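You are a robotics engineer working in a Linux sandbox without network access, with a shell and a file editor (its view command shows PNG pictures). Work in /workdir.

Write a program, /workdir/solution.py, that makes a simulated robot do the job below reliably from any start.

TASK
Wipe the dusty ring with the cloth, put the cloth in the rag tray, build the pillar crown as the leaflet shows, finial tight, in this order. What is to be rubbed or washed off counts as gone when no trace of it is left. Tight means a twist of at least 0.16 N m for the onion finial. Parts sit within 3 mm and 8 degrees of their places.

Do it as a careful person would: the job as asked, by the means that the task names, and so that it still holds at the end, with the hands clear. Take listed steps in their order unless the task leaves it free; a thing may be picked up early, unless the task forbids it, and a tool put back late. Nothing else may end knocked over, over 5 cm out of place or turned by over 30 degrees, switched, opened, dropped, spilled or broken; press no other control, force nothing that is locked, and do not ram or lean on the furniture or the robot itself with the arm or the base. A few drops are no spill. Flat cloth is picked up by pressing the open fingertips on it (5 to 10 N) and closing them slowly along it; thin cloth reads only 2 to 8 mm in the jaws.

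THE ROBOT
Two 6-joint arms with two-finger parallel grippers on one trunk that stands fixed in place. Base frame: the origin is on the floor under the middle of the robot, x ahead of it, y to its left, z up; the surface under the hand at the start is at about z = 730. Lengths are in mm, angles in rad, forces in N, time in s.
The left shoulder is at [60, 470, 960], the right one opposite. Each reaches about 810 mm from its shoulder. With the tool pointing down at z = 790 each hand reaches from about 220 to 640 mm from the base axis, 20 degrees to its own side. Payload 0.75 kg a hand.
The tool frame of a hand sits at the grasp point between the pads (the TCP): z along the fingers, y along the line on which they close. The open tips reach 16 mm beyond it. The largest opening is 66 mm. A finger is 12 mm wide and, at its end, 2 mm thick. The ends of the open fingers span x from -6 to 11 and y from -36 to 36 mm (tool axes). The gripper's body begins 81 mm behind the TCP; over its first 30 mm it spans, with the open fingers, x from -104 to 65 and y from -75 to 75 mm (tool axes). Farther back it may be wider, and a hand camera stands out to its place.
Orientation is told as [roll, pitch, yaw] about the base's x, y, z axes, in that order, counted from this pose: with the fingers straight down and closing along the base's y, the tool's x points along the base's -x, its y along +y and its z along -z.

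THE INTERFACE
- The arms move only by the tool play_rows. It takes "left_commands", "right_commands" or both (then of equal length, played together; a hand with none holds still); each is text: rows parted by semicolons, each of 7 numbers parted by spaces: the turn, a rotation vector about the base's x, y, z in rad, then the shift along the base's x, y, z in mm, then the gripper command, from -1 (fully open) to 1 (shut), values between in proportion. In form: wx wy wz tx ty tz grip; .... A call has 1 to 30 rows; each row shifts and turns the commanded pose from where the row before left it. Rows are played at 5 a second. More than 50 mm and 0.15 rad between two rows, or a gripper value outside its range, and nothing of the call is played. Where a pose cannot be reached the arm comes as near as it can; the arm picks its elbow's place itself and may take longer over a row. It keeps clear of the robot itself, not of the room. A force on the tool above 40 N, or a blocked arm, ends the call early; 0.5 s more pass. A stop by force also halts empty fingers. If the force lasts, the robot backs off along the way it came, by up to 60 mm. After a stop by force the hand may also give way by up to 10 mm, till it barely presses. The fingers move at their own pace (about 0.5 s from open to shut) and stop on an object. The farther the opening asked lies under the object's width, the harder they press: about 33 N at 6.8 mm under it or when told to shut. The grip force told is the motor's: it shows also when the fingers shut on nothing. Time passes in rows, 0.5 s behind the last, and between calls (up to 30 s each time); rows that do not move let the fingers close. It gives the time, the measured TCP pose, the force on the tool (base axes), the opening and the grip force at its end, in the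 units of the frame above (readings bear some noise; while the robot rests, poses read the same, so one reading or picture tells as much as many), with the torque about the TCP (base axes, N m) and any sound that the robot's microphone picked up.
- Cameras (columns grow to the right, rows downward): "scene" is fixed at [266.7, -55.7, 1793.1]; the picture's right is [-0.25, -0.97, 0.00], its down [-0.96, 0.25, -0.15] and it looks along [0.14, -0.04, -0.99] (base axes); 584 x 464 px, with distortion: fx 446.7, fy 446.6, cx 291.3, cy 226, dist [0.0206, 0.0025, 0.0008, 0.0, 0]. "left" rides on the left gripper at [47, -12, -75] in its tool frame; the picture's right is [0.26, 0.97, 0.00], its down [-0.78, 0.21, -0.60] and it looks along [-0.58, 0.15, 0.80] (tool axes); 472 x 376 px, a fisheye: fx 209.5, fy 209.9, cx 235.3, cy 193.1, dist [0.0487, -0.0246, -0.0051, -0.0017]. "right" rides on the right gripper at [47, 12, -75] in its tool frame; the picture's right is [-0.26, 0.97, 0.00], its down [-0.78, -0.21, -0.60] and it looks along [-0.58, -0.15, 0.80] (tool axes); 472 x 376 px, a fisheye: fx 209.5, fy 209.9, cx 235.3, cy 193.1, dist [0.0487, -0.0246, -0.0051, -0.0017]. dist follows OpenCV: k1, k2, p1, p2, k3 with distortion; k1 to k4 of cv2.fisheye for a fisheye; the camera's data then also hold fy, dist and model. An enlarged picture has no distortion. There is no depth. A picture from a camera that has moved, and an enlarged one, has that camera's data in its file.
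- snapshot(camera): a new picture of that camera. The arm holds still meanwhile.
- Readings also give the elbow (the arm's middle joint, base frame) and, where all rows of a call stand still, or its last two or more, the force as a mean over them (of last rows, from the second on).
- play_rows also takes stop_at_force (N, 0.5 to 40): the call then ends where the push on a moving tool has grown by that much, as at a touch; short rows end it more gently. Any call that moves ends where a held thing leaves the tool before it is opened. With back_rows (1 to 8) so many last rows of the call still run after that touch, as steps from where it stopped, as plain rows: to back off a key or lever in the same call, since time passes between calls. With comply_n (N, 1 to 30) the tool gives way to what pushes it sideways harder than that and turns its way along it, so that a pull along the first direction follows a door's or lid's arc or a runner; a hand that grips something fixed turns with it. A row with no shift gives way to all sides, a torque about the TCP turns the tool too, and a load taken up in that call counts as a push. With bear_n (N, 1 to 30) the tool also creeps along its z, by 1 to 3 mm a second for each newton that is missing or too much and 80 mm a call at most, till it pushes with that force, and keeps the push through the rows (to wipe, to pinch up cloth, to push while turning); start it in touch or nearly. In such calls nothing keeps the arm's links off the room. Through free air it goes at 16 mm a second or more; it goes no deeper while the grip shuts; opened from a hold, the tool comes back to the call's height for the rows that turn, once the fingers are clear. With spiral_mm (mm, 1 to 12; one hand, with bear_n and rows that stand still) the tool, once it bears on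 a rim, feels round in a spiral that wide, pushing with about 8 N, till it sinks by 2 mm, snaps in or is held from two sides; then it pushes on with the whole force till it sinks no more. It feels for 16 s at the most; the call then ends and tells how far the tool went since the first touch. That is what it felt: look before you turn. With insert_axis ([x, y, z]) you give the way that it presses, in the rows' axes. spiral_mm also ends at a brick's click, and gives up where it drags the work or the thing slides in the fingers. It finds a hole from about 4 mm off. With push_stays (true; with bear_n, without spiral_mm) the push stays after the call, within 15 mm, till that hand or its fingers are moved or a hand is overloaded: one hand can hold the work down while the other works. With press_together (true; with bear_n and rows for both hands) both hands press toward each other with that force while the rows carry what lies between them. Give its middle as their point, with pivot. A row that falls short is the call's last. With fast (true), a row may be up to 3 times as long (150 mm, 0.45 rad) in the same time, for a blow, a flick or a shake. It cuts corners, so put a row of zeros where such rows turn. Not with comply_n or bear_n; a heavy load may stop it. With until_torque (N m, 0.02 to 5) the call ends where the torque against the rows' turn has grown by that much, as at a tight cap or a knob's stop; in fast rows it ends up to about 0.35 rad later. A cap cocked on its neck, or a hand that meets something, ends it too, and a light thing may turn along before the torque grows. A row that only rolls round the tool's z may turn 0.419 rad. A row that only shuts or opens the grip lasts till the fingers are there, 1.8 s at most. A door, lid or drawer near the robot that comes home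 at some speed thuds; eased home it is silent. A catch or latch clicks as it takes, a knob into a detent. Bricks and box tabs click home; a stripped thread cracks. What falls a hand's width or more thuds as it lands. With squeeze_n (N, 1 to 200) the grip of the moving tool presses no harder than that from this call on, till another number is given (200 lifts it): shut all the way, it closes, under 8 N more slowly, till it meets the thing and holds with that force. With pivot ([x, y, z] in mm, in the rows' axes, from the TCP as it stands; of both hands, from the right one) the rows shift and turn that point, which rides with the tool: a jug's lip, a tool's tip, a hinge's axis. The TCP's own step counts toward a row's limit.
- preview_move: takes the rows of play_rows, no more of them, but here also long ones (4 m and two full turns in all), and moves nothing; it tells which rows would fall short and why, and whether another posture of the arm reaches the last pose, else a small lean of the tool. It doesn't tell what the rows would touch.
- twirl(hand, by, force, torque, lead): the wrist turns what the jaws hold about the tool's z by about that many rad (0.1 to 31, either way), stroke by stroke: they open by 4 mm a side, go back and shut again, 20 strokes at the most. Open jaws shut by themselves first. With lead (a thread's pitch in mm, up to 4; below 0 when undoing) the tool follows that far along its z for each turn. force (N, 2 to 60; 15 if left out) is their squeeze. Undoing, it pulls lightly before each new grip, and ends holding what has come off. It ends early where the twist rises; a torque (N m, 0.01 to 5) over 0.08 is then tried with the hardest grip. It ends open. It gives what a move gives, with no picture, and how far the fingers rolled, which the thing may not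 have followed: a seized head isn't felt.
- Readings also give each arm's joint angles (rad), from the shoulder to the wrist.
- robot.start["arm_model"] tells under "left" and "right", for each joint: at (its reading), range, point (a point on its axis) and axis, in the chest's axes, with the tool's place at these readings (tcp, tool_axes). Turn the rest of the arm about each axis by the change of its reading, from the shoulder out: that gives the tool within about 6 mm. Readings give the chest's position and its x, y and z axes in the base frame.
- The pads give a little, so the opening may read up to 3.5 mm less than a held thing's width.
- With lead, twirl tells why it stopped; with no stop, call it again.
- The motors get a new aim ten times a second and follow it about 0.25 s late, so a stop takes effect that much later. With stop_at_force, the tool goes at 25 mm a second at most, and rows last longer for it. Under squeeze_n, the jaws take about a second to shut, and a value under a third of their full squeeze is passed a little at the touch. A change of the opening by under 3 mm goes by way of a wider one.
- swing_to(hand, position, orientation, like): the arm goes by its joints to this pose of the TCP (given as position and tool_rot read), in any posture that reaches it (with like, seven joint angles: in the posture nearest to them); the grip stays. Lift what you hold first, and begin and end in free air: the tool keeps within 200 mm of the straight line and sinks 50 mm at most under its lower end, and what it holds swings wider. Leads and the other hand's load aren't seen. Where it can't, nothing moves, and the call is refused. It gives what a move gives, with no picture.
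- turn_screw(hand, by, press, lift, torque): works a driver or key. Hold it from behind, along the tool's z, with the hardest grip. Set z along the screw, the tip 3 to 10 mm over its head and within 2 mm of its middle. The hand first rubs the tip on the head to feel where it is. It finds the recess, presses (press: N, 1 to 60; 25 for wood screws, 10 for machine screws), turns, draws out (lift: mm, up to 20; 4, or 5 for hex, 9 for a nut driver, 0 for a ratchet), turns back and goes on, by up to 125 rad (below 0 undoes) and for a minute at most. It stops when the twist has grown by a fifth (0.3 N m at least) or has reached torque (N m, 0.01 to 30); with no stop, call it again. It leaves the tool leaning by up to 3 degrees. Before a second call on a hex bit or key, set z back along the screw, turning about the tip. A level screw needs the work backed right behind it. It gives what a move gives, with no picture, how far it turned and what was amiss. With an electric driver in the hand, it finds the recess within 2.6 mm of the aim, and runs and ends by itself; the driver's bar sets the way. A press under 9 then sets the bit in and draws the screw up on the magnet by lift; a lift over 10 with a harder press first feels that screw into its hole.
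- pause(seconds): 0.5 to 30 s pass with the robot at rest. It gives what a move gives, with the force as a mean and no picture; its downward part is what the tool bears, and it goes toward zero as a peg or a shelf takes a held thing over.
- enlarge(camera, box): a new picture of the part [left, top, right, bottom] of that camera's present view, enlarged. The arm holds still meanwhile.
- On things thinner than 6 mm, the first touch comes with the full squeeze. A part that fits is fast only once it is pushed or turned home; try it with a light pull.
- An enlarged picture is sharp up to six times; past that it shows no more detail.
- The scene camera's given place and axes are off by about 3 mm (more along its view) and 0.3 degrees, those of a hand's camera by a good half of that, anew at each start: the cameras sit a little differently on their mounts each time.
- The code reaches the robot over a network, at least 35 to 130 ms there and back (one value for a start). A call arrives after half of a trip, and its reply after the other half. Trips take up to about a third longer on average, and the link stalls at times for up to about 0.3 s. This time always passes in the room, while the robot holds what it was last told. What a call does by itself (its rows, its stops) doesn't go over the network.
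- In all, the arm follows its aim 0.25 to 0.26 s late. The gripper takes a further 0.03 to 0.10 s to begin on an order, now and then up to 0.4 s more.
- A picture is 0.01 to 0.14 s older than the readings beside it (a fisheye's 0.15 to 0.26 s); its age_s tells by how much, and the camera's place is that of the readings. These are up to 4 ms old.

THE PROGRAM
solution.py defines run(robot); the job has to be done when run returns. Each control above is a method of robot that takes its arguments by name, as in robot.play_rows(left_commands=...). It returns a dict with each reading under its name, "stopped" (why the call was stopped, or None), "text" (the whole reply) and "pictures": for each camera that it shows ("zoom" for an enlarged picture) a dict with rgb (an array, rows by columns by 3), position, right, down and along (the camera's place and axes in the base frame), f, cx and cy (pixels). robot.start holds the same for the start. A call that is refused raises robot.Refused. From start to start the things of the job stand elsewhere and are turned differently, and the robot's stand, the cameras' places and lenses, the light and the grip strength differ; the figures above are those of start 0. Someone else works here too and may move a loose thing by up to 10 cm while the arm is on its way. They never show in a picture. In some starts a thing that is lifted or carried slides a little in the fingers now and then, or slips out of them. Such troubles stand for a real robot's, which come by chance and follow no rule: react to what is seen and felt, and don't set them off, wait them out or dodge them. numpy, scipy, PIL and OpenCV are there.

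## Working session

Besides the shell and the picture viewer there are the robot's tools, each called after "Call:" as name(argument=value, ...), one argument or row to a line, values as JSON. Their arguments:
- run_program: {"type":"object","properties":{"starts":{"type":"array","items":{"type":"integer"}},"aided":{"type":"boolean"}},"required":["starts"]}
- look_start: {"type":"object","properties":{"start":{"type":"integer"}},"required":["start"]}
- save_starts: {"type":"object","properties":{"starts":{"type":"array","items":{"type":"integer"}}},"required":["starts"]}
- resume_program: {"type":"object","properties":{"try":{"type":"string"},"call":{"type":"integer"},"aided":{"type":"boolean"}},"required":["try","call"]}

Start 0 reads:
t: 0.0
left_position: [338.6, 103.5, 1017.2]
left_tool_rot: [0.009, 0.007, 0.0]
left_wrist_force: [-0.1, 0.6, -0.2]
left_ft_torque: [-0.01, 0.03, 0.01]
left_width: 66.0
left_finger_force: 0.0
left_joint angles: [0.92, 0.365, 0.0, 1.213, 0.002, 1.576, 0.918]
left_elbow: [159.7, 338.9, 1218.2]
right_position: [315.5, -161.0, 1032.6]
right_tool_rot: [-0.009, 0.007, 0.002]
right_wrist_force: [0.7, 0.8, 0.5]
right_ft_torque: [0.01, 0.0, -0.01]
right_width: 65.9
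right_finger_force: 0.1
right_joint angles: [0.88, 0.148, 0.0, 1.473, 0.0, 1.531, 0.878]
right_elbow: [126.2, -390.6, 1248.0]
chest position: [0.1, 0.1, 960.0]
chest axes: [[1.0, 0.0, 0.0], [0.0, 1.0, 0.0], [0.0, 0.0, 1.0]]
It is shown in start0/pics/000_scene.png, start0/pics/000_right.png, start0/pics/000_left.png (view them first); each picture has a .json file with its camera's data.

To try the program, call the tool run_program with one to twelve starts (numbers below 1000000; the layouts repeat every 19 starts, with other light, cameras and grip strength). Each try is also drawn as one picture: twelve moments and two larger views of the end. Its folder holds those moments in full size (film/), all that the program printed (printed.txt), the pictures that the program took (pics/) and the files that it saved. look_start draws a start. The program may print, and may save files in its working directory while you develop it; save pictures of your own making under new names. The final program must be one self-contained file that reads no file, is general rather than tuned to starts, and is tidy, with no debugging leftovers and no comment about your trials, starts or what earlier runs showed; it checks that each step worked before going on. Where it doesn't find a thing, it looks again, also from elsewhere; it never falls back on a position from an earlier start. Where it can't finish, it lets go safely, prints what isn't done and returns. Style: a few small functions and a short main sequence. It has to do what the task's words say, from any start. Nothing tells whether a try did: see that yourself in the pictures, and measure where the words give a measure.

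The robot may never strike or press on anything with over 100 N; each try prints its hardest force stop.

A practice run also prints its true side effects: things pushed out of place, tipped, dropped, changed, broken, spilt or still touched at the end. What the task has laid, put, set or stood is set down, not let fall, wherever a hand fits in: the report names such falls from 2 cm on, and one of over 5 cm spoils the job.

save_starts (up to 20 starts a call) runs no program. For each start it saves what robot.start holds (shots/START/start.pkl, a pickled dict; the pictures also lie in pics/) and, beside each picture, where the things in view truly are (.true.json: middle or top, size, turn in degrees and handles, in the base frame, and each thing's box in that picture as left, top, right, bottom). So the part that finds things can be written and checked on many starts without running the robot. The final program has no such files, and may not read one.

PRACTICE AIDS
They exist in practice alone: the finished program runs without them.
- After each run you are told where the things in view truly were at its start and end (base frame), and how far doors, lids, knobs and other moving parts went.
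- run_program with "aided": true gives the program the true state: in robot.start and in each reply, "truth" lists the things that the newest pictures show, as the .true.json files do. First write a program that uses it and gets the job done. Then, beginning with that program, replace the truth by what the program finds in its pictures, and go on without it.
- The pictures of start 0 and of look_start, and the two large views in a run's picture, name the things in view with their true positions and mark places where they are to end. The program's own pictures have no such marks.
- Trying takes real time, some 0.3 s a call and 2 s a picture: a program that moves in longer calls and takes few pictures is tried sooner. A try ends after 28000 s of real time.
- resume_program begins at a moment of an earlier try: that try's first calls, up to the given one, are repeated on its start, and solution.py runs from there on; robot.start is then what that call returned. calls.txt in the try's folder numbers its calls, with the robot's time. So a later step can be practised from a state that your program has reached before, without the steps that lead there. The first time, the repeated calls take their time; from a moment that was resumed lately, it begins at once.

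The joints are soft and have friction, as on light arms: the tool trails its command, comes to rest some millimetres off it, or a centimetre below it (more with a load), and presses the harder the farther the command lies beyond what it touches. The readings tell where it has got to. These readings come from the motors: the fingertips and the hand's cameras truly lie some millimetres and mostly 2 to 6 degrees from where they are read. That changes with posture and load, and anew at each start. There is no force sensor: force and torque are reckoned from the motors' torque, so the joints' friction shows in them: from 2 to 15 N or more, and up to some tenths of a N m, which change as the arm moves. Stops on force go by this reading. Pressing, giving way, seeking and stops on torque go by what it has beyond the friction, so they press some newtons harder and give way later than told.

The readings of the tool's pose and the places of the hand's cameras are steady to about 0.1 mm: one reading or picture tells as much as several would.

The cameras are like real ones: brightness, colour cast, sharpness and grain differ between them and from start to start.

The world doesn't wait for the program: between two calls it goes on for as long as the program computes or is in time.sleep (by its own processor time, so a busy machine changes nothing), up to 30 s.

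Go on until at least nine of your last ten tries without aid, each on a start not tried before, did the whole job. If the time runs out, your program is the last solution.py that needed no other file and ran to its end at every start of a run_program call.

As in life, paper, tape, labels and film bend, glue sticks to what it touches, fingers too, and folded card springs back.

```bash
cd /workdir; ls -laR . | head -50; nproc; free -g; python3 -c "import cv2, numpy, scipy; print(cv2.__version__, numpy.__version__, scipy.__version__)"
```

```text
.:
total 16
drwxr-xr-x  4 agent agent 4096 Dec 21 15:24 .
drwxr-xr-x 22 root  root  4096 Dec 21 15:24 ..
drwxr-xr-x  2 agent agent 4096 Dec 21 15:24 pics
drwxr-xr-x  3 agent agent 4096 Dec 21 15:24 start0

./pics:
total 8
drwxr-xr-x 2 agent agent 4096 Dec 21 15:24 .
drwxr-xr-x 4 agent agent 4096 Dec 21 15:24 ..

./start0:
total 12
drwxr-xr-x 3 agent agent 4096 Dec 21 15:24 .
drwxr-xr-x 4 agent agent 4096 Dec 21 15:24 ..
drwxr-xr-x 2 agent agent 4096 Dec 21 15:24 pics

./start0/pics:
total 812
drwxr-xr-x 2 agent agent   4096 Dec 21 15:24 .
drwxr-xr-x 3 agent agent   4096 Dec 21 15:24 ..
-rw-r--r-- 1 agent agent    272 Jan  1  1970 000_left.json
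-rw-r--r-- 1 agent agent 231294 Jan  1  1970 000_left.png
-rw-r--r-- 1 agent agent    276 Jan  1  1970 000_right.json
-rw-r--r-- 1 agent agent 231620 Jan  1  1970 000_right.png
-rw-r--r-- 1 agent agent    270 Jan  1  1970 000_scene.json
-rw-r--r-- 1 agent agent 340079 Jan  1  1970 000_scene.png
2
               total        used        free      shared  buff/cache   available
Mem:               3           0           3           0           0           3
Swap:              0           0           0
4.12.0 2.3.5 1.16.1
```

View /workdir/start0/pics/000_scene.png

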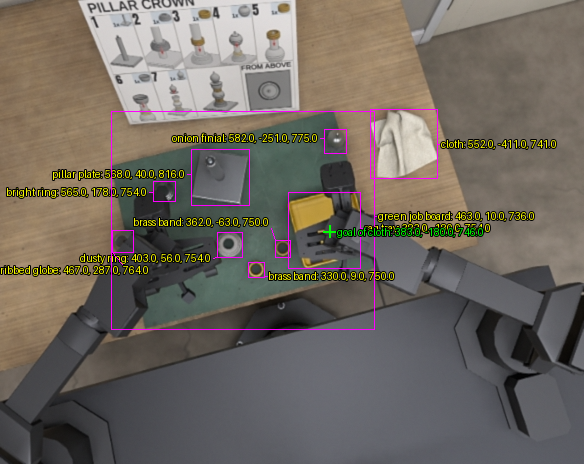

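View /workdir/start0/pics/000_right.png

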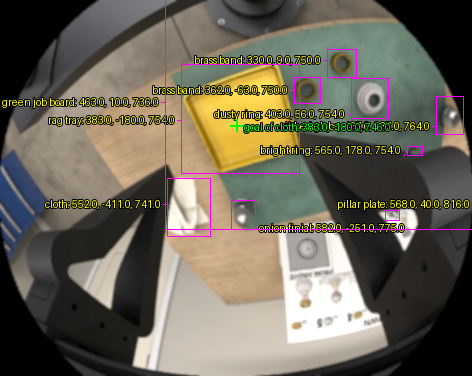

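View /workdir/start0/pics/000_left.png

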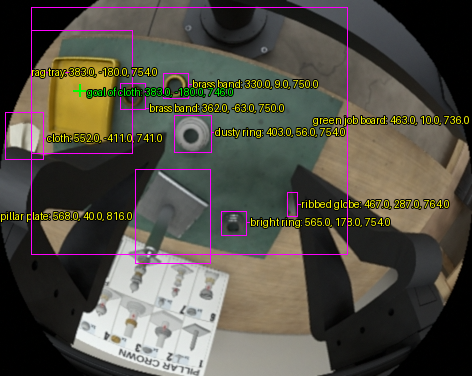

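Call:
save_starts(
  starts=[0,1,2,3,4,5,6,7,8,9,10,11,12,13,14,15,16,17,18],
)

```text
shots/0: start.pkl, pics/000_scene.true.json, pics/000_right.true.json, pics/000_left.true.json
shots/1: start.pkl, pics/000_scene.true.json, pics/000_right.true.json, pics/000_left.true.json
shots/2: start.pkl, pics/000_scene.true.json, pics/000_right.true.json, pics/000_left.true.json
shots/3: start.pkl, pics/000_scene.true.json, pics/000_right.true.json, pics/000_left.true.json
shots/4: start.pkl, pics/000_scene.true.json, pics/000_right.true.json, pics/000_left.true.json
shots/5: start.pkl, pics/000_scene.true.json, pics/000_right.true.json, pics/000_left.true.json
shots/6: start.pkl, pics/000_scene.true.json, pics/000_right.true.json, pics/000_left.true.json
shots/7: start.pkl, pics/000_scene.true.json, pics/000_right.true.json, pics/000_left.true.json
shots/8: start.pkl, pics/000_scene.true.json, pics/000_right.true.json, pics/000_left.true.json
shots/9: start.pkl, pics/000_scene.true.json, pics/000_right.true.json, pics/000_left.true.json
shots/10: start.pkl, pics/000_scene.true.json, pics/000_right.true.json, pics/000_left.true.json
shots/11: start.pkl, pics/000_scene.true.json, pics/000_right.true.json, pics/000_left.true.json
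shots/12: start.pkl, pics/000_scene.true.json, pics/000_right.true.json, pics/000_left.true.json
shots/13: start.pkl, pics/000_scene.true.json, pics/000_right.true.json, pics/000_left.true.json
shots/14: start.pkl, pics/000_scene.true.json, pics/000_right.true.json, pics/000_left.true.json
shots/15: start.pkl, pics/000_scene.true.json, pics/000_right.true.json, pics/000_left.true.json
shots/16: start.pkl, pics/000_scene.true.json, pics/000_right.true.json, pics/000_left.true.json
shots/17: start.pkl, pics/000_scene.true.json, pics/000_right.true.json, pics/000_left.true.json
shots/18: start.pkl, pics/000_scene.true.json, pics/000_right.true.json, pics/000_left.true.json
```

```bash
cd /workdir; cat start0/pics/*.json; ls -R shots | head -30; cat shots/0/pics/*scene*.true.json
```

```text
{"position": [292.7, 90.7, 1091.8], "right": [-0.2551, 0.9668, 0.011], "down": [0.7809, 0.1994, 0.5919], "along": [0.5701, 0.1596, -0.8059], "f": 209.5, "cx": 235.3, "cy": 193.1, "fy": 209.9, "dist": [0.0487, -0.0246, -0.0051, -0.0017], "model": "fisheye", "age_s": 0.181}{"position": [268.6, -148.0, 1108.2], "right": [0.2542, 0.9671, -0.0089], "down": [0.7806, -0.1997, 0.5923], "along": [0.5711, -0.1576, -0.8057], "f": 209.5, "cx": 235.3, "cy": 193.1, "fy": 209.9, "dist": [0.0487, -0.0246, -0.0051, -0.0017], "model": "fisheye", "age_s": 0.23}{"position": [266.7, -55.7, 1793.1], "right": [-0.2522, -0.9677, 0.0], "down": [-0.9572, 0.2495, -0.147], "along": [0.1422, -0.0371, -0.9891], "f": 446.7, "cx": 291.3, "cy": 226.0, "fy": 446.6, "dist": [0.0206, 0.0025, 0.0008, 0.0, 0], "model": "radial", "age_s": 0.025}shots:
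0
1
10
11
12
13
14
15
16
17
18
2
3
4
5
6
7
8
9

shots/0:
pics
start.pkl

shots/0/pics:
000_left.json
000_left.png
000_left.true.json
000_right.json
{"time_s": 0.0, "things": [{"name": "cloth", "centre": [552.0, -411.0, 741.0], "corners": [[483.0, -486.0, 733.0], [593.0, -477.0, 736.0], [613.0, -352.0, 731.0], [476.0, -330.0, 731.0]], "top_z": 769.0, "box": [370, 109, 437, 178]}, {"name": "dusty ring", "centre": [403.0, 56.0, 754.0], "size": [60.0, 60.0, 24.0], "yaw": -9.0, "tilt": 0, "foot_top_z": [742.0, 766.0], "box": [217, 232, 242, 257]}, {"name": "rag tray", "top": [383.0, -180.0, 746.0], "size": [150.0, 150.0], "yaw": -90.0}, {"name": "pillar plate", "centre": [568.0, 40.0, 816.0], "size": [120.0, 120.0, 149.0], "yaw": -23.0, "tilt": 0, "foot_top_z": [742.0, 891.0], "box": [191, 149, 249, 205]}, {"name": "brass band", "centre": [362.0, -63.0, 750.0], "size": [36.0, 36.0, 16.0], "yaw": -113.0, "tilt": 0, "foot_top_z": [742.0, 758.0], "box": [275, 240, 290, 257]}, {"name": "ribbed globe", "centre": [467.0, 287.0, 764.0], "size": [54.0, 54.0, 44.0], "yaw": -10.0, "tilt": 0, "foot_top_z": [742.0, 786.0], "box": [112, 230, 133, 252]}, {"name": "brass band", "centre": [330.0, 9.0, 750.0], "size": [36.0, 36.0, 16.0], "yaw": 115.0, "tilt": 0, "foot_top_z": [742.0, 758.0], "box": [248, 262, 264, 277]}, {"name": "bright ring", "centre": [565.0, 178.0, 754.0], "size": [50.0, 50.0, 24.0], "yaw": 52.0, "tilt": 0, "foot_top_z": [742.0, 766.0], "box": [153, 181, 175, 201]}, {"name": "onion finial", "centre": [582.0, -251.0, 775.0], "size": [53.0, 53.0, 67.0], "yaw": 90.0, "tilt": 0, "foot_top_z": [742.0, 809.0], "box": [324, 129, 346, 153]}, {"name": "rag tray", "centre": [383.0, -180.0, 754.0], "size": [160.0, 160.0, 25.0], "yaw": -90.0, "tilt": 0, "foot_top_z": [742.0, 767.0],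 "box": [288, 192, 360, 268]}, {"name": "green job board", "centre": [463.0, 10.0, 736.0], "size": [560.0, 400.0, 12.0], "yaw": -90.0, "tilt": 0, "foot_top_z": [730.0, 742.0], "box": [111, 111, 374, 329]}]}
```

```bash
cd /workdir; ls shots/0/pics; cat > /tmp/a.py <<'E'
import pickle, json, numpy as np, cv2
d=pickle.load(open('shots/0/start.pkl','rb'))
for k,v in d.items():
    if k=='pictures':
        for c,p in v.items(): print(c,{a:(b if a!='rgb' else b.shape) for a,b in p.items()})
    else: print(k,v)
for s in range(19):
    t={}
    for c in ['scene','left','right']:
        for th in json.load(open(f'shots/{s}/pics/000_{c}.true.json'))['things']:
            if 'centre' in th: t[(th['name'],tuple(th['centre']))]=th
    print(s)
    for k in sorted(t): print('   ',k,t[k].get('size'),t[k].get('yaw'),t[k].get('tilt'),t[k].get('foot_top_z'), t[k].get('top_z'))
ims=[cv2.cvtColor(pickle.load(open(f'shots/{s}/start.pkl','rb'))['pictures']['scene']['rgb'],cv2.COLOR_RGB2BGR) for s in range(19)]
print([i.shape for i in ims])
E
python3 /tmp/a.py
```

```text
000_left.json
000_left.png
000_left.true.json
000_right.json
000_right.png
000_right.true.json
000_scene.json
000_scene.png
000_scene.true.json
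stopped None
text t: 0.0
left_position: [338.6, 103.5, 1017.2]
left_tool_rot: [0.009, 0.007, 0.0]
left_wrist_force: [-0.1, 0.6, -0.2]
left_ft_torque: [-0.01, 0.03, 0.01]
left_width: 66.0
left_finger_force: 0.0
left_joint angles: [0.92, 0.365, 0.0, 1.213, 0.002, 1.576, 0.918]
left_elbow: [159.7, 338.9, 1218.2]
right_position: [315.5, -161.0, 1032.6]
right_tool_rot: [-0.009, 0.007, 0.002]
right_wrist_force: [0.7, 0.8, 0.5]
right_ft_torque: [0.01, 0.0, -0.01]
right_width: 65.9
right_finger_force: 0.1
right_joint angles: [0.88, 0.148, 0.0, 1.473, 0.0, 1.531, 0.878]
right_elbow: [126.2, -390.6, 1248.0]
chest position: [0.1, 0.1, 960.0]
chest axes: [[1.0, 0.0, 0.0], [0.0, 1.0, 0.0], [0.0, 0.0, 1.0]]
t 0.0
left_position [338.6, 103.5, 1017.2]
left_tool_rot [0.009, 0.007, 0.0]
left_wrist_force [-0.1, 0.6, -0.2]
left_ft_torque [-0.01, 0.03, 0.01]
left_width 66.0
left_finger_force 0.0
left_joint angles [0.92, 0.365, 0.0, 1.213, 0.002, 1.576, 0.918]
left_elbow [159.7, 338.9, 1218.2]
right_position [315.5, -161.0, 1032.6]
right_tool_rot [-0.009, 0.007, 0.002]
right_wrist_force [0.7, 0.8, 0.5]
right_ft_torque [0.01, 0.0, -0.01]
right_width 65.9
right_finger_force 0.1
right_joint angles [0.88, 0.148, 0.0, 1.473, 0.0, 1.531, 0.878]
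right_elbow [126.2, -390.6, 1248.0]
chest position [0.1, 0.1, 960.0]
chest axes [[1.0, 0.0, 0.0], [0.0, 1.0, 0.0], [0.0, 0.0, 1.0]]
scene {'position': array([ 266.7,  -55.7, 1793.1]), 'right': array([-0.2522, -0.9677,  0.    ]), 'down': array([-0.9572,  0.2495, -0.147 ]), 'along': array([ 0.1422, -0.0371, -0.9891]), 'f': 446.7, 'cx': 291.3, 'cy': 226.0, 'fy': 446.6, 'dist': array([0.0206, 0.0025, 0.0008, 0.    , 0.    ]), 'model': 'radial', 'age_s': 0.025, 'rgb': (464, 584, 3)}
right {'position': array([ 268.6, -148. , 1108.2]), 'right': array([ 0.2542,  0.9671, -0.0089]), 'down': array([ 0.7806, -0.1997,  0.5923]), 'along': array([ 0.5711, -0.1576, -0.8057]), 'f': 209.5, 'cx': 235.3, 'cy': 193.1, 'fy': 209.9, 'dist': array([ 0.0487, -0.0246, -0.0051, -0.0017]), 'model': 'fisheye', 'age_s': 0.23, 'rgb': (376, 472, 3)}
left {'position': array([ 292.7,   90.7, 1091.8]), 'right': array([-0.2551,  0.9668,  0.011 ]), 'down': array([0.7809, 0.1994, 0.5919]), 'along': array([ 0.5701,  0.1596, -0.8059]), 'f': 209.5, 'cx': 235.3, 'cy': 193.1, 'fy': 209.9, 'dist': array([ 0.0487, -0.0246, -0.0051, -0.0017]), 'model': 'fisheye', 'age_s': 0.181, 'rgb': (376, 472, 3)}
arm_model {'left': {'at': [0.91996, 0.3653, 0.0, 1.21248, 0.00157, 1.57551, 0.91839], 'range': [[-3.05433, 3.05433], [-1.81514, 1.22173], [0.0, 0.0], [0.03491, 3.10669], [-3.05433, 3.05433], [-1.8326, 2.19911], [-3.05433, 3.05433]], 'point': [[60.0, 470.0, -48.0], [60.0, 470.0, 0.0], [60.0, 470.0, 0.0], [158.6, 340.5, 258.9], [279.8, 181.4, 257.5], [340.4, 101.8, 256.8], [339.5, 102.7, 152.1]], 'axis': [[0.0, 0.0, -1.0], [0.7955, 0.6059, 0.0], [0.0, 0.0, 0.0], [0.7955, 0.6059, 0.0], [-0.6059, 0.7955, 0.007], [0.7955, 0.6059, -0.0016], [0.0084, -0.0084, 0.9999]], 'slides': [False, False, False, False, False, False, False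], 'tcp': [338.8, 103.5, 57.1], 'tool_axes': [[-1.0, 0.0007, 0.0076], [0.0008, 1.0, 0.0084], [-0.0076, 0.0084, -0.9999]]}, 'right': {'at': [0.87982, 0.14905, 0.0, 1.47306, 0.0007, 1.53048, 0.8772], 'range': [[-3.05433, 3.05433], [-1.81514, 1.22173], [0.0, 0.0], [0.03491, 3.10669], [-3.05433, 3.05433], [-1.8326, 2.19911], [-3.05433, 3.05433]], 'point': [[60.0, -470.0, -48.1], [60.0, -470.0, 0.0], [60.0, -470.0, 0.0], [125.9, -390.3, 287.8], [253.2, -236.4, 277.6], [316.9, -159.4, 272.4], [316.1, -160.3, 167.7]], 'axis': [[0.0, 0.0, 1.0], [-0.7706, 0.6373, 0.0], [0.0, 0.0, 0.0], [-0.7706, 0.6373, 0.0], [0.6365, 0.7696, -0.0514], [-0.7706, 0.6374, 0.0006], [-0.0075, -0.0081, -0.9999]], 'slides': [False, False, False, False, False, False, False], 'tcp': [315.5, -161.0, 72.7], 'tool_axes': [[-1.0, -0.0017, 0.0067], [-0.0017, 1.0, -0.0081], [-0.0067, -0.0081, -0.9999]]}}
0
    ('brass band', (330.0, 9.0, 750.0)) [36.0, 36.0, 16.0] 115.0 0 [742.0, 758.0] None
    ('brass band', (362.0, -63.0, 750.0)) [36.0, 36.0, 16.0] -113.0 0 [742.0, 758.0] None
    ('bright ring', (565.0, 178.0, 754.0)) [50.0, 50.0, 24.0] 52.0 0 [742.0, 766.0] None
    ('cloth', (552.0, -411.0, 741.0)) None None None None 769.0
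    ('dusty ring', (403.0, 56.0, 754.0)) [60.0, 60.0, 24.0] -9.0 0 [742.0, 766.0] None
    ('green job board', (463.0, 10.0, 736.0)) [560.0, 400.0, 12.0] -90.0 0 [730.0, 742.0] None
    ('onion finial', (582.0, -251.0, 775.0)) [53.0, 53.0, 67.0] 90.0 0 [742.0, 809.0] None
    ('pillar plate', (568.0, 40.0, 816.0)) [120.0, 120.0, 149.0] -23.0 0 [742.0, 891.0] None
    ('rag tray', (383.0, -180.0, 754.0)) [160.0, 160.0, 25.0] -90.0 0 [742.0, 767.0] None
    ('ribbed globe', (467.0, 287.0, 764.0)) [54.0, 54.0, 44.0] -10.0 0 [742.0, 786.0] None
1
    ('brass band', (560.0, 327.0, 750.0)) [36.0, 36.0, 16.0] 74.0 0 [742.0, 758.0] None
    ('brass band', (632.0, 139.0, 750.0)) [36.0, 36.0, 16.0] -1.0 0 [742.0, 758.0] None
    ('bright ring', (477.0, 368.0, 754.0)) [50.0, 50.0, 24.0] 162.0 0 [742.0, 766.0] None
    ('cloth', (552.0, -311.0, 741.0)) None None None None 769.0
    ('dusty ring', (464.0, 176.0, 754.0)) [60.0, 60.0, 24.0] 95.0 0 [742.0, 766.0] None
    ('green job board', (463.0, 109.0, 736.0)) [560.0, 400.0, 12.0] -90.0 0 [730.0, 742.0] None
    ('onion finial', (590.0, -121.0, 775.0)) [53.0, 53.0, 67.0] 128.0 0 [742.0, 809.0] None
    ('pillar plate', (551.0, 28.0, 816.0)) [120.0, 120.0, 149.0] 97.0 0 [742.0, 891.0] None
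    ('rag tray', (378.0, 15.0, 754.0)) [160.0, 160.0, 25.0] -4.0 0 [742.0, 767.0] None
    ('ribbed globe', (500.0, 256.0, 764.0)) [54.0, 54.0, 44.0] -20.0 0 [742.0, 786.0] None
2
    ('brass band', (383.0, 99.0, 750.0)) [36.0, 36.0, 16.0] 84.0 0 [742.0, 758.0] None
    ('brass band', (484.0, 214.0, 750.0)) [36.0, 36.0, 16.0] -87.0 0 [742.0, 758.0] None
    ('bright ring', (448.0, 449.0, 751.0)) [50.0, 50.0, 24.0] 141.0 24 [726.0, 777.0] None
    ('cloth', (502.0, -261.0, 741.0)) None None None None 769.0
    ('dusty ring', (395.0, 283.0, 754.0)) [60.0, 60.0, 24.0] 12.0 0 [742.0, 766.0] None
    ('green job board', (413.0, 160.0, 736.0)) [560.0, 400.0, 12.0] -90.0 0 [730.0, 742.0] None
    ('onion finial', (481.0, -30.0, 775.0)) [53.0, 53.0, 67.0] 111.0 0 [742.0, 809.0] None
    ('pillar plate', (525.0, 112.0, 816.0)) [120.0, 120.0, 149.0] 100.0 0 [742.0, 891.0] None
    ('rag tray', (333.0, -30.0, 754.0)) [160.0, 160.0, 25.0] -90.0 0 [742.0, 767.0] None
    ('ribbed globe', (345.0, 380.0, 764.0)) [54.0, 54.0, 44.0] 90.0 0 [742.0, 786.0] None
3
    ('brass band', (313.0, 121.0, 750.0)) [36.0, 36.0, 16.0] 9.0 0 [742.0, 758.0] None
    ('brass band', (446.0, 130.0, 750.0)) [36.0, 36.0, 16.0] 90.0 0 [742.0, 758.0] None
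    ('bright ring', (625.0, 90.0, 754.0)) [50.0, 50.0, 24.0] 78.0 0 [742.0, 766.0] None
    ('cloth', (552.0, -411.0, 741.0)) None None None None 769.0
    ('dusty ring', (417.0, -51.0, 754.0)) [60.0, 60.0, 24.0] -76.0 0 [742.0, 766.0] None
    ('onion finial', (532.0, -245.0, 775.0)) [53.0, 53.0, 67.0] -16.0 0 [742.0, 809.0] None
    ('pillar plate', (598.0, -131.0, 816.0)) [120.0, 120.0, 149.0] 94.0 0 [742.0, 891.0] None
    ('rag tray', (383.0, -180.0, 754.0)) [160.0, 160.0, 25.0] -90.0 0 [742.0, 767.0] None
    ('ribbed globe', (578.0, 172.0, 764.0)) [54.0, 54.0, 44.0] -170.0 0 [742.0, 786.0] None
4
    ('brass band', (400.0, 136.0, 750.0)) [36.0, 36.0, 16.0] 57.0 0 [742.0, 758.0] None
    ('brass band', (561.0, 302.0, 750.0)) [36.0, 36.0, 16.0] 165.0 0 [742.0, 758.0] None
    ('bright ring', (347.0, 318.0, 754.0)) [50.0, 50.0, 24.0] -165.0 0 [742.0, 766.0] None
    ('cloth', (502.0, -311.0, 741.0)) None None None None 769.0
    ('dusty ring', (431.0, 264.0, 754.0)) [60.0, 60.0, 24.0] -17.0 0 [742.0, 766.0] None
    ('green job board', (413.0, 110.0, 736.0)) [560.0, 400.0, 12.0] -90.0 0 [730.0, 742.0] None
    ('onion finial', (563.0, -113.0, 775.0)) [53.0, 53.0, 67.0] -12.0 0 [742.0, 809.0] None
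    ('pillar plate', (503.0, 80.0, 816.0)) [120.0, 120.0, 149.0] -90.0 0 [742.0, 891.0] None
    ('rag tray', (333.0, -80.0, 754.0)) [160.0, 160.0, 25.0] -90.0 0 [742.0, 767.0] None
    ('ribbed globe', (327.0, 145.0, 764.0)) [54.0, 54.0, 44.0] -154.0 0 [742.0, 786.0] None
5
    ('brass band', (303.0, 80.0, 750.0)) [36.0, 36.0, 16.0] -56.0 0 [742.0, 758.0] None
    ('brass band', (545.0, 338.0, 750.0)) [36.0, 36.0, 16.0] 72.0 0 [742.0, 758.0] None
    ('bright ring', (332.0, 272.0, 754.0)) [50.0, 50.0, 24.0] 61.0 0 [742.0, 766.0] None
    ('cloth', (552.0, -311.0, 741.0)) None None None None 769.0
    ('dusty ring', (558.0, 65.0, 754.0)) [60.0, 60.0, 24.0] -15.0 0 [742.0, 766.0] None
    ('green job board', (457.0, 84.0, 736.0)) [560.0, 400.0, 12.0] -90.0 0 [730.0, 742.0] None
    ('onion finial', (608.0, -55.0, 775.0)) [53.0, 53.0, 67.0] -97.0 0 [742.0, 809.0] None
    ('pillar plate', (574.0, 216.0, 816.0)) [120.0, 120.0, 149.0] -95.0 0 [742.0, 891.0] None
    ('rag tray', (451.0, -90.0, 754.0)) [160.0, 160.0, 25.0] -81.0 0 [742.0, 767.0] None
    ('ribbed globe', (404.0, 175.0, 764.0)) [54.0, 54.0, 44.0] -178.0 0 [742.0, 786.0] None
6
    ('brass band', (323.0, 294.0, 750.0)) [36.0, 36.0, 16.0] -84.0 0 [742.0, 758.0] None
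    ('brass band', (559.0, 190.0, 750.0)) [36.0, 36.0, 16.0] -160.0 0 [742.0, 758.0] None
    ('bright ring', (371.0, 48.0, 754.0)) [50.0, 50.0, 24.0] 78.0 0 [742.0, 766.0] None
    ('cloth', (552.0, -311.0, 741.0)) None None None None 769.0
    ('dusty ring', (462.0, 187.0, 754.0)) [60.0, 60.0, 24.0] -167.0 0 [742.0, 766.0] None
    ('green job board', (457.0, 101.0, 736.0)) [560.0, 400.0, 12.0] -90.0 0 [730.0, 742.0] None
    ('onion finial', (588.0, -121.0, 775.0)) [53.0, 53.0, 67.0] -70.0 0 [742.0, 809.0] None
    ('pillar plate', (570.0, 52.0, 816.0)) [120.0, 120.0, 149.0] -36.0 0 [742.0, 891.0] None
    ('rag tray', (376.0, -89.0, 754.0)) [160.0, 160.0, 25.0] -90.0 0 [742.0, 767.0] None
    ('ribbed globe', (611.0, 271.0, 764.0)) [54.0, 54.0, 44.0] 51.0 0 [742.0, 786.0] None
7
    ('brass band', (348.0, 161.0, 750.0)) [36.0, 36.0, 16.0] 152.0 0 [742.0, 758.0] None
    ('brass band', (457.0, 119.0, 750.0)) [36.0, 36.0, 16.0] 143.0 0 [742.0, 758.0] None
    ('bright ring', (546.0, 224.0, 754.0)) [50.0, 50.0, 24.0] -122.0 0 [742.0, 766.0] None
    ('cloth', (552.0, -411.0, 741.0)) None None None None 769.0
    ('dusty ring', (436.0, 12.0, 754.0)) [60.0, 60.0, 24.0] 29.0 0 [742.0, 766.0] None
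    ('green job board', (463.0, 10.0, 736.0)) [560.0, 400.0, 12.0] -90.0 0 [730.0, 742.0] None
    ('onion finial', (349.0, -46.0, 775.0)) [53.0, 53.0, 67.0] 5.0 0 [742.0, 809.0] None
    ('pillar plate', (554.0, -110.0, 816.0)) [120.0, 120.0, 149.0] -98.0 0 [742.0, 891.0] None
    ('rag tray', (383.0, -180.0, 754.0)) [160.0, 160.0, 25.0] -90.0 0 [742.0, 767.0] None
    ('ribbed globe', (611.0, 95.0, 764.0)) [54.0, 54.0, 44.0] -55.0 0 [742.0, 786.0] None
8
    ('brass band', (394.0, 363.0, 750.0)) [36.0, 36.0, 16.0] 112.0 0 [742.0, 758.0] None
    ('brass band', (574.0, 276.0, 750.0)) [36.0, 36.0, 16.0] -102.0 0 [742.0, 758.0] None
    ('bright ring', (529.0, 389.0, 754.0)) [50.0, 50.0, 24.0] -159.0 0 [742.0, 766.0] None
    ('cloth', (552.0, -261.0, 741.0)) None None None None 769.0
    ('dusty ring', (368.0, 187.0, 754.0)) [60.0, 60.0, 24.0] 60.0 0 [742.0, 766.0] None
    ('green job board', (455.0, 155.0, 736.0)) [560.0, 400.0, 12.0] -90.0 0 [730.0, 742.0] None
    ('onion finial', (512.0, -89.0, 775.0)) [53.0, 53.0, 67.0] 0.0 0 [742.0, 809.0] None
    ('pillar plate', (554.0, 134.0, 816.0)) [120.0, 120.0, 149.0] -143.0 0 [742.0, 891.0] None
    ('rag tray', (365.0, 45.0, 754.0)) [160.0, 160.0, 25.0] 88.0 0 [742.0, 767.0] None
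    ('ribbed globe', (330.0, 283.0, 764.0)) [54.0, 54.0, 44.0] 112.0 0 [742.0, 786.0] None
9
    ('brass band', (532.0, 65.0, 750.0)) [36.0, 36.0, 16.0] 177.0 0 [742.0, 758.0] None
    ('brass band', (642.0, 217.0, 750.0)) [36.0, 36.0, 16.0] -159.0 0 [742.0, 758.0] None
    ('bright ring', (378.0, 107.0, 754.0)) [50.0, 50.0, 24.0] -24.0 0 [742.0, 766.0] None
    ('cloth', (552.0, -411.0, 741.0)) None None None None 769.0
    ('dusty ring', (363.0, 237.0, 754.0)) [60.0, 60.0, 24.0] 70.0 0 [742.0, 766.0] None
    ('green job board', (457.0, 16.0, 736.0)) [560.0, 400.0, 12.0] -91.0 0 [730.0, 742.0] None
    ('onion finial', (520.0, -221.0, 775.0)) [53.0, 53.0, 67.0] 159.0 0 [742.0, 809.0] None
    ('pillar plate', (569.0, -79.0, 816.0)) [120.0, 120.0, 149.0] -114.0 0 [742.0, 891.0] None
    ('rag tray', (366.0, -118.0, 754.0)) [160.0, 160.0, 25.0] -180.0 0 [742.0, 767.0] None
    ('ribbed globe', (488.0, 274.0, 764.0)) [54.0, 54.0, 44.0] -179.0 0 [742.0, 786.0] None
10
    ('brass band', (430.0, 282.0, 750.0)) [36.0, 36.0, 16.0] 115.0 0 [742.0, 758.0] None
    ('brass band', (571.0, 100.0, 750.0)) [36.0, 36.0, 16.0] 55.0 0 [742.0, 758.0] None
    ('bright ring', (384.0, 177.0, 754.0)) [50.0, 50.0, 24.0] -91.0 0 [742.0, 766.0] None
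    ('cloth', (502.0, -411.0, 741.0)) None None None None 769.0
    ('dusty ring', (285.0, 28.0, 754.0)) [60.0, 60.0, 24.0] -132.0 0 [742.0, 766.0] None
    ('green job board', (413.0, 10.0, 736.0)) [560.0, 400.0, 12.0] -90.0 0 [730.0, 742.0] None
    ('onion finial', (539.0, -227.0, 775.0)) [53.0, 53.0, 67.0] -54.0 0 [742.0, 809.0] None
    ('pillar plate', (546.0, -89.0, 816.0)) [120.0, 120.0, 149.0] 102.0 0 [742.0, 891.0] None
    ('rag tray', (333.0, -180.0, 754.0)) [160.0, 160.0, 25.0] -90.0 0 [742.0, 767.0] None
    ('ribbed globe', (381.0, -12.0, 764.0)) [54.0, 54.0, 44.0] -132.0 0 [742.0, 786.0] None
11
    ('brass band', (337.0, 74.0, 750.0)) [36.0, 36.0, 16.0] -104.0 0 [742.0, 758.0] None
    ('brass band', (449.0, 279.0, 750.0)) [36.0, 36.0, 16.0] 101.0 0 [742.0, 758.0] None
    ('bright ring', (453.0, 111.0, 754.0)) [50.0, 50.0, 24.0] -78.0 0 [742.0, 766.0] None
    ('cloth', (552.0, -411.0, 741.0)) None None None None 769.0
    ('dusty ring', (384.0, -21.0, 754.0)) [60.0, 60.0, 24.0] -133.0 0 [742.0, 766.0] None
    ('green job board', (460.0, 25.0, 736.0)) [560.0, 400.0, 12.0] -91.0 0 [730.0, 742.0] None
    ('onion finial', (621.0, -220.0, 775.0)) [53.0, 53.0, 67.0] 100.0 0 [742.0, 809.0] None
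    ('pillar plate', (558.0, -24.0, 816.0)) [120.0, 120.0, 149.0] -148.0 0 [742.0, 891.0] None
    ('rag tray', (376.0, -164.0, 754.0)) [160.0, 160.0, 25.0] -91.0 0 [742.0, 767.0] None
    ('ribbed globe', (576.0, 222.0, 764.0)) [54.0, 54.0, 44.0] -166.0 0 [742.0, 786.0] None
12
    ('brass band', (317.0, 102.0, 750.0)) [36.0, 36.0, 16.0] -39.0 0 [742.0, 758.0] None
    ('brass band', (562.0, 246.0, 750.0)) [36.0, 36.0, 16.0] 57.0 0 [742.0, 758.0] None
    ('bright ring', (487.0, 204.0, 754.0)) [50.0, 50.0, 24.0] 13.0 0 [742.0, 766.0] None
    ('cloth', (552.0, -411.0, 741.0)) None None None None 769.0
    ('dusty ring', (422.0, 60.0, 754.0)) [60.0, 60.0, 24.0] -108.0 0 [742.0, 766.0] None
    ('green job board', (465.0, 19.0, 736.0)) [560.0, 400.0, 12.0] -90.0 0 [730.0, 742.0] None
    ('onion finial', (606.0, -174.0, 775.0)) [53.0, 53.0, 67.0] 38.0 0 [742.0, 809.0] None
    ('pillar plate', (571.0, 65.0, 816.0)) [120.0, 120.0, 149.0] 62.0 0 [742.0, 891.0] None
    ('rag tray', (439.0, -176.0, 754.0)) [160.0, 160.0, 25.0] -90.0 0 [742.0, 767.0] None
    ('ribbed globe', (324.0, 13.0, 764.0)) [54.0, 54.0, 44.0] 136.0 0 [742.0, 786.0] None
13
    ('brass band', (388.0, 343.0, 750.0)) [36.0, 36.0, 16.0] -2.0 0 [742.0, 758.0] None
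    ('brass band', (466.0, 236.0, 750.0)) [36.0, 36.0, 16.0] 60.0 0 [742.0, 758.0] None
    ('bright ring', (315.0, 256.0, 754.0)) [50.0, 50.0, 24.0] -137.0 0 [742.0, 766.0] None
    ('cloth', (552.0, -311.0, 741.0)) None None None None 769.0
    ('dusty ring', (439.0, 101.0, 754.0)) [60.0, 60.0, 24.0] -68.0 0 [742.0, 766.0] None
    ('green job board', (461.0, 117.0, 736.0)) [560.0, 400.0, 12.0] -91.0 0 [730.0, 742.0] None
    ('onion finial', (616.0, -111.0, 775.0)) [53.0, 53.0, 67.0] 71.0 0 [742.0, 809.0] None
    ('pillar plate', (596.0, 143.0, 816.0)) [120.0, 120.0, 149.0] 88.0 0 [742.0, 891.0] None
    ('rag tray', (390.0, -51.0, 754.0)) [160.0, 160.0, 25.0] 5.0 0 [742.0, 767.0] None
    ('ribbed globe', (627.0, 321.0, 764.0)) [54.0, 54.0, 44.0] -75.0 0 [742.0, 786.0] None
14
    ('brass band', (333.0, 110.0, 750.0)) [36.0, 36.0, 16.0] -20.0 0 [742.0, 758.0] None
    ('brass band', (342.0, 305.0, 750.0)) [36.0, 36.0, 16.0] -70.0 0 [742.0, 758.0] None
    ('bright ring', (549.0, 397.0, 754.0)) [50.0, 50.0, 24.0] 154.0 0 [742.0, 766.0] None
    ('cloth', (502.0, -261.0, 741.0)) None None None None 769.0
    ('dusty ring', (470.0, 262.0, 754.0)) [60.0, 60.0, 24.0] 160.0 0 [742.0, 766.0] None
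    ('green job board', (413.0, 160.0, 736.0)) [560.0, 400.0, 12.0] -90.0 0 [730.0, 742.0] None
    ('onion finial', (592.0, 229.0, 775.0)) [53.0, 53.0, 67.0] -90.0 0 [742.0, 809.0] None
    ('pillar plate', (473.0, 144.0, 816.0)) [120.0, 120.0, 149.0] 83.0 0 [742.0, 891.0] None
    ('rag tray', (333.0, -30.0, 754.0)) [160.0, 160.0, 25.0] -90.0 0 [742.0, 767.0] None
    ('ribbed globe', (447.0, 425.0, 764.0)) [54.0, 54.0, 44.0] 32.0 0 [742.0, 786.0] None
15
    ('brass band', (300.0, 145.0, 750.0)) [36.0, 36.0, 16.0] 117.0 0 [742.0, 758.0] None
    ('brass band', (477.0, 200.0, 750.0)) [36.0, 36.0, 16.0] -23.0 0 [742.0, 758.0] None
    ('bright ring', (339.0, 273.0, 754.0)) [50.0, 50.0, 24.0] 116.0 0 [742.0, 766.0] None
    ('cloth', (552.0, -311.0, 741.0)) None None None None 769.0
    ('dusty ring', (392.0, 95.0, 754.0)) [60.0, 60.0, 24.0] 81.0 0 [742.0, 766.0] None
    ('green job board', (463.0, 110.0, 736.0)) [560.0, 400.0, 12.0] -90.0 0 [730.0, 742.0] None
    ('onion finial', (597.0, -187.0, 771.0)) [53.0, 53.0, 67.0] -48.0 23 [725.0, 816.0] None
    ('pillar plate', (580.0, 73.0, 816.0)) [120.0, 120.0, 149.0] -154.0 0 [742.0, 891.0] None
    ('rag tray', (383.0, -80.0, 754.0)) [160.0, 160.0, 25.0] -90.0 0 [742.0, 767.0] None
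    ('ribbed globe', (576.0, 292.0, 764.0)) [54.0, 54.0, 44.0] -103.0 0 [742.0, 786.0] None
16
    ('brass band', (399.0, 170.0, 750.0)) [36.0, 36.0, 16.0] -153.0 0 [742.0, 758.0] None
    ('brass band', (524.0, 147.0, 750.0)) [36.0, 36.0, 16.0] -19.0 0 [742.0, 758.0] None
    ('bright ring', (436.0, -33.0, 754.0)) [50.0, 50.0, 24.0] 77.0 0 [742.0, 766.0] None
    ('cloth', (552.0, -411.0, 741.0)) None None None None 769.0
    ('dusty ring', (318.0, 177.0, 754.0)) [60.0, 60.0, 24.0] 170.0 0 [742.0, 766.0] None
    ('green job board', (463.0, 10.0, 736.0)) [560.0, 400.0, 12.0] -90.0 0 [730.0, 742.0] None
    ('onion finial', (542.0, -133.0, 775.0)) [53.0, 53.0, 67.0] -77.0 0 [742.0, 809.0] None
    ('pillar plate', (553.0, -20.0, 816.0)) [120.0, 120.0, 149.0] -90.0 0 [742.0, 891.0] None
    ('rag tray', (383.0, -180.0, 754.0)) [160.0, 160.0, 25.0] -90.0 0 [742.0, 767.0] None
    ('ribbed globe', (526.0, 220.0, 764.0)) [54.0, 54.0, 44.0] 87.0 0 [742.0, 786.0] None
17
    ('brass band', (418.0, 86.0, 750.0)) [36.0, 36.0, 16.0] -20.0 0 [742.0, 758.0] None
    ('brass band', (474.0, 328.0, 750.0)) [36.0, 36.0, 16.0] -28.0 0 [742.0, 758.0] None
    ('bright ring', (335.0, 39.0, 754.0)) [50.0, 50.0, 24.0] -171.0 0 [742.0, 766.0] None
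    ('cloth', (552.0, -361.0, 741.0)) None None None None 769.0
    ('dusty ring', (367.0, 278.0, 754.0)) [60.0, 60.0, 24.0] 90.0 0 [742.0, 766.0] None
    ('green job board', (463.0, 60.0, 736.0)) [560.0, 400.0, 12.0] -90.0 0 [730.0, 742.0] None
    ('onion finial', (606.0, -120.0, 775.0)) [53.0, 53.0, 67.0] -173.0 0 [742.0, 809.0] None
    ('pillar plate', (599.0, 107.0, 816.0)) [120.0, 120.0, 149.0] -93.0 0 [742.0, 891.0] None
    ('rag tray', (384.0, -90.0, 754.0)) [160.0, 160.0, 25.0] -96.0 0 [742.0, 767.0] None
    ('ribbed globe', (602.0, 273.0, 764.0)) [54.0, 54.0, 44.0] 138.0 0 [742.0, 786.0] None
18
    ('brass band', (447.0, 331.0, 750.0)) [36.0, 36.0, 16.0] 31.0 0 [742.0, 758.0] None
    ('brass band', (450.0, 39.0, 750.0)) [36.0, 36.0, 16.0] -1.0 0 [742.0, 758.0] None
    ('bright ring', (551.0, 37.0, 754.0)) [50.0, 50.0, 24.0] 67.0 0 [742.0, 766.0] None
    ('cloth', (552.0, -311.0, 741.0)) None None None None 769.0
    ('dusty ring', (369.0, 313.0, 754.0)) [60.0, 60.0, 24.0] 153.0 0 [742.0, 766.0] None
    ('green job board', (463.0, 110.0, 736.0)) [560.0, 400.0, 12.0] -90.0 0 [730.0, 742.0] None
    ('onion finial', (555.0, -69.0, 775.0)) [53.0, 53.0, 67.0] 83.0 0 [742.0, 809.0] None
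    ('pillar plate', (569.0, 166.0, 816.0)) [120.0, 120.0, 149.0] -73.0 0 [742.0, 891.0] None
    ('rag tray', (383.0, -80.0, 754.0)) [160.0, 160.0, 25.0] -90.0 0 [742.0, 767.0] None
    ('ribbed globe', (607.0, 302.0, 764.0)) [54.0, 54.0, 44.0] -179.0 0 [742.0, 786.0] None
[(464, 584, 3), (464, 584, 3), (464, 584, 3), (464, 584, 3), (464, 584, 3), (464, 584, 3), (464, 584, 3), (464, 584, 3), (464, 584, 3), (464, 584, 3), (464, 584, 3), (464, 584, 3), (464, 584, 3), (464, 584, 3), (464, 584, 3), (464, 584, 3), (464, 584, 3), (464, 584, 3), (464, 584, 3)]
```

```bash
cd /workdir; mkdir -p dev; cat > dev/mont.py <<'E'
import pickle, json, numpy as np, cv2
ims=[cv2.cvtColor(pickle.load(open(f'shots/{s}/start.pkl','rb'))['pictures']['scene']['rgb'],cv2.COLOR_RGB2BGR) for s in range(19)]
for i,im in enumerate(ims): cv2.putText(im,str(i),(5,25),0,0.9,(0,255,255),2)
ims.append(np.zeros_like(ims[0]))
for k in range(0,20,6):
    g=(ims[k:k+6]+[ims[-1]]*6)[:6]
    cv2.imwrite(f'/tmp/m{k}.png',np.vstack([np.hstack(g[:3]),np.hstack(g[3:])]))
im=cv2.cvtColor(pickle.load(open(f'shots/0/start.pkl','rb'))['pictures']['scene']['rgb'],cv2.COLOR_RGB2BGR)
cv2.imwrite('/tmp/leaf.png',cv2.resize(im[0:330,70:450],None,fx=4,fy=4,interpolation=cv2.INTER_CUBIC))
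E
python3 dev/mont.py
```

```text
(no output)
```

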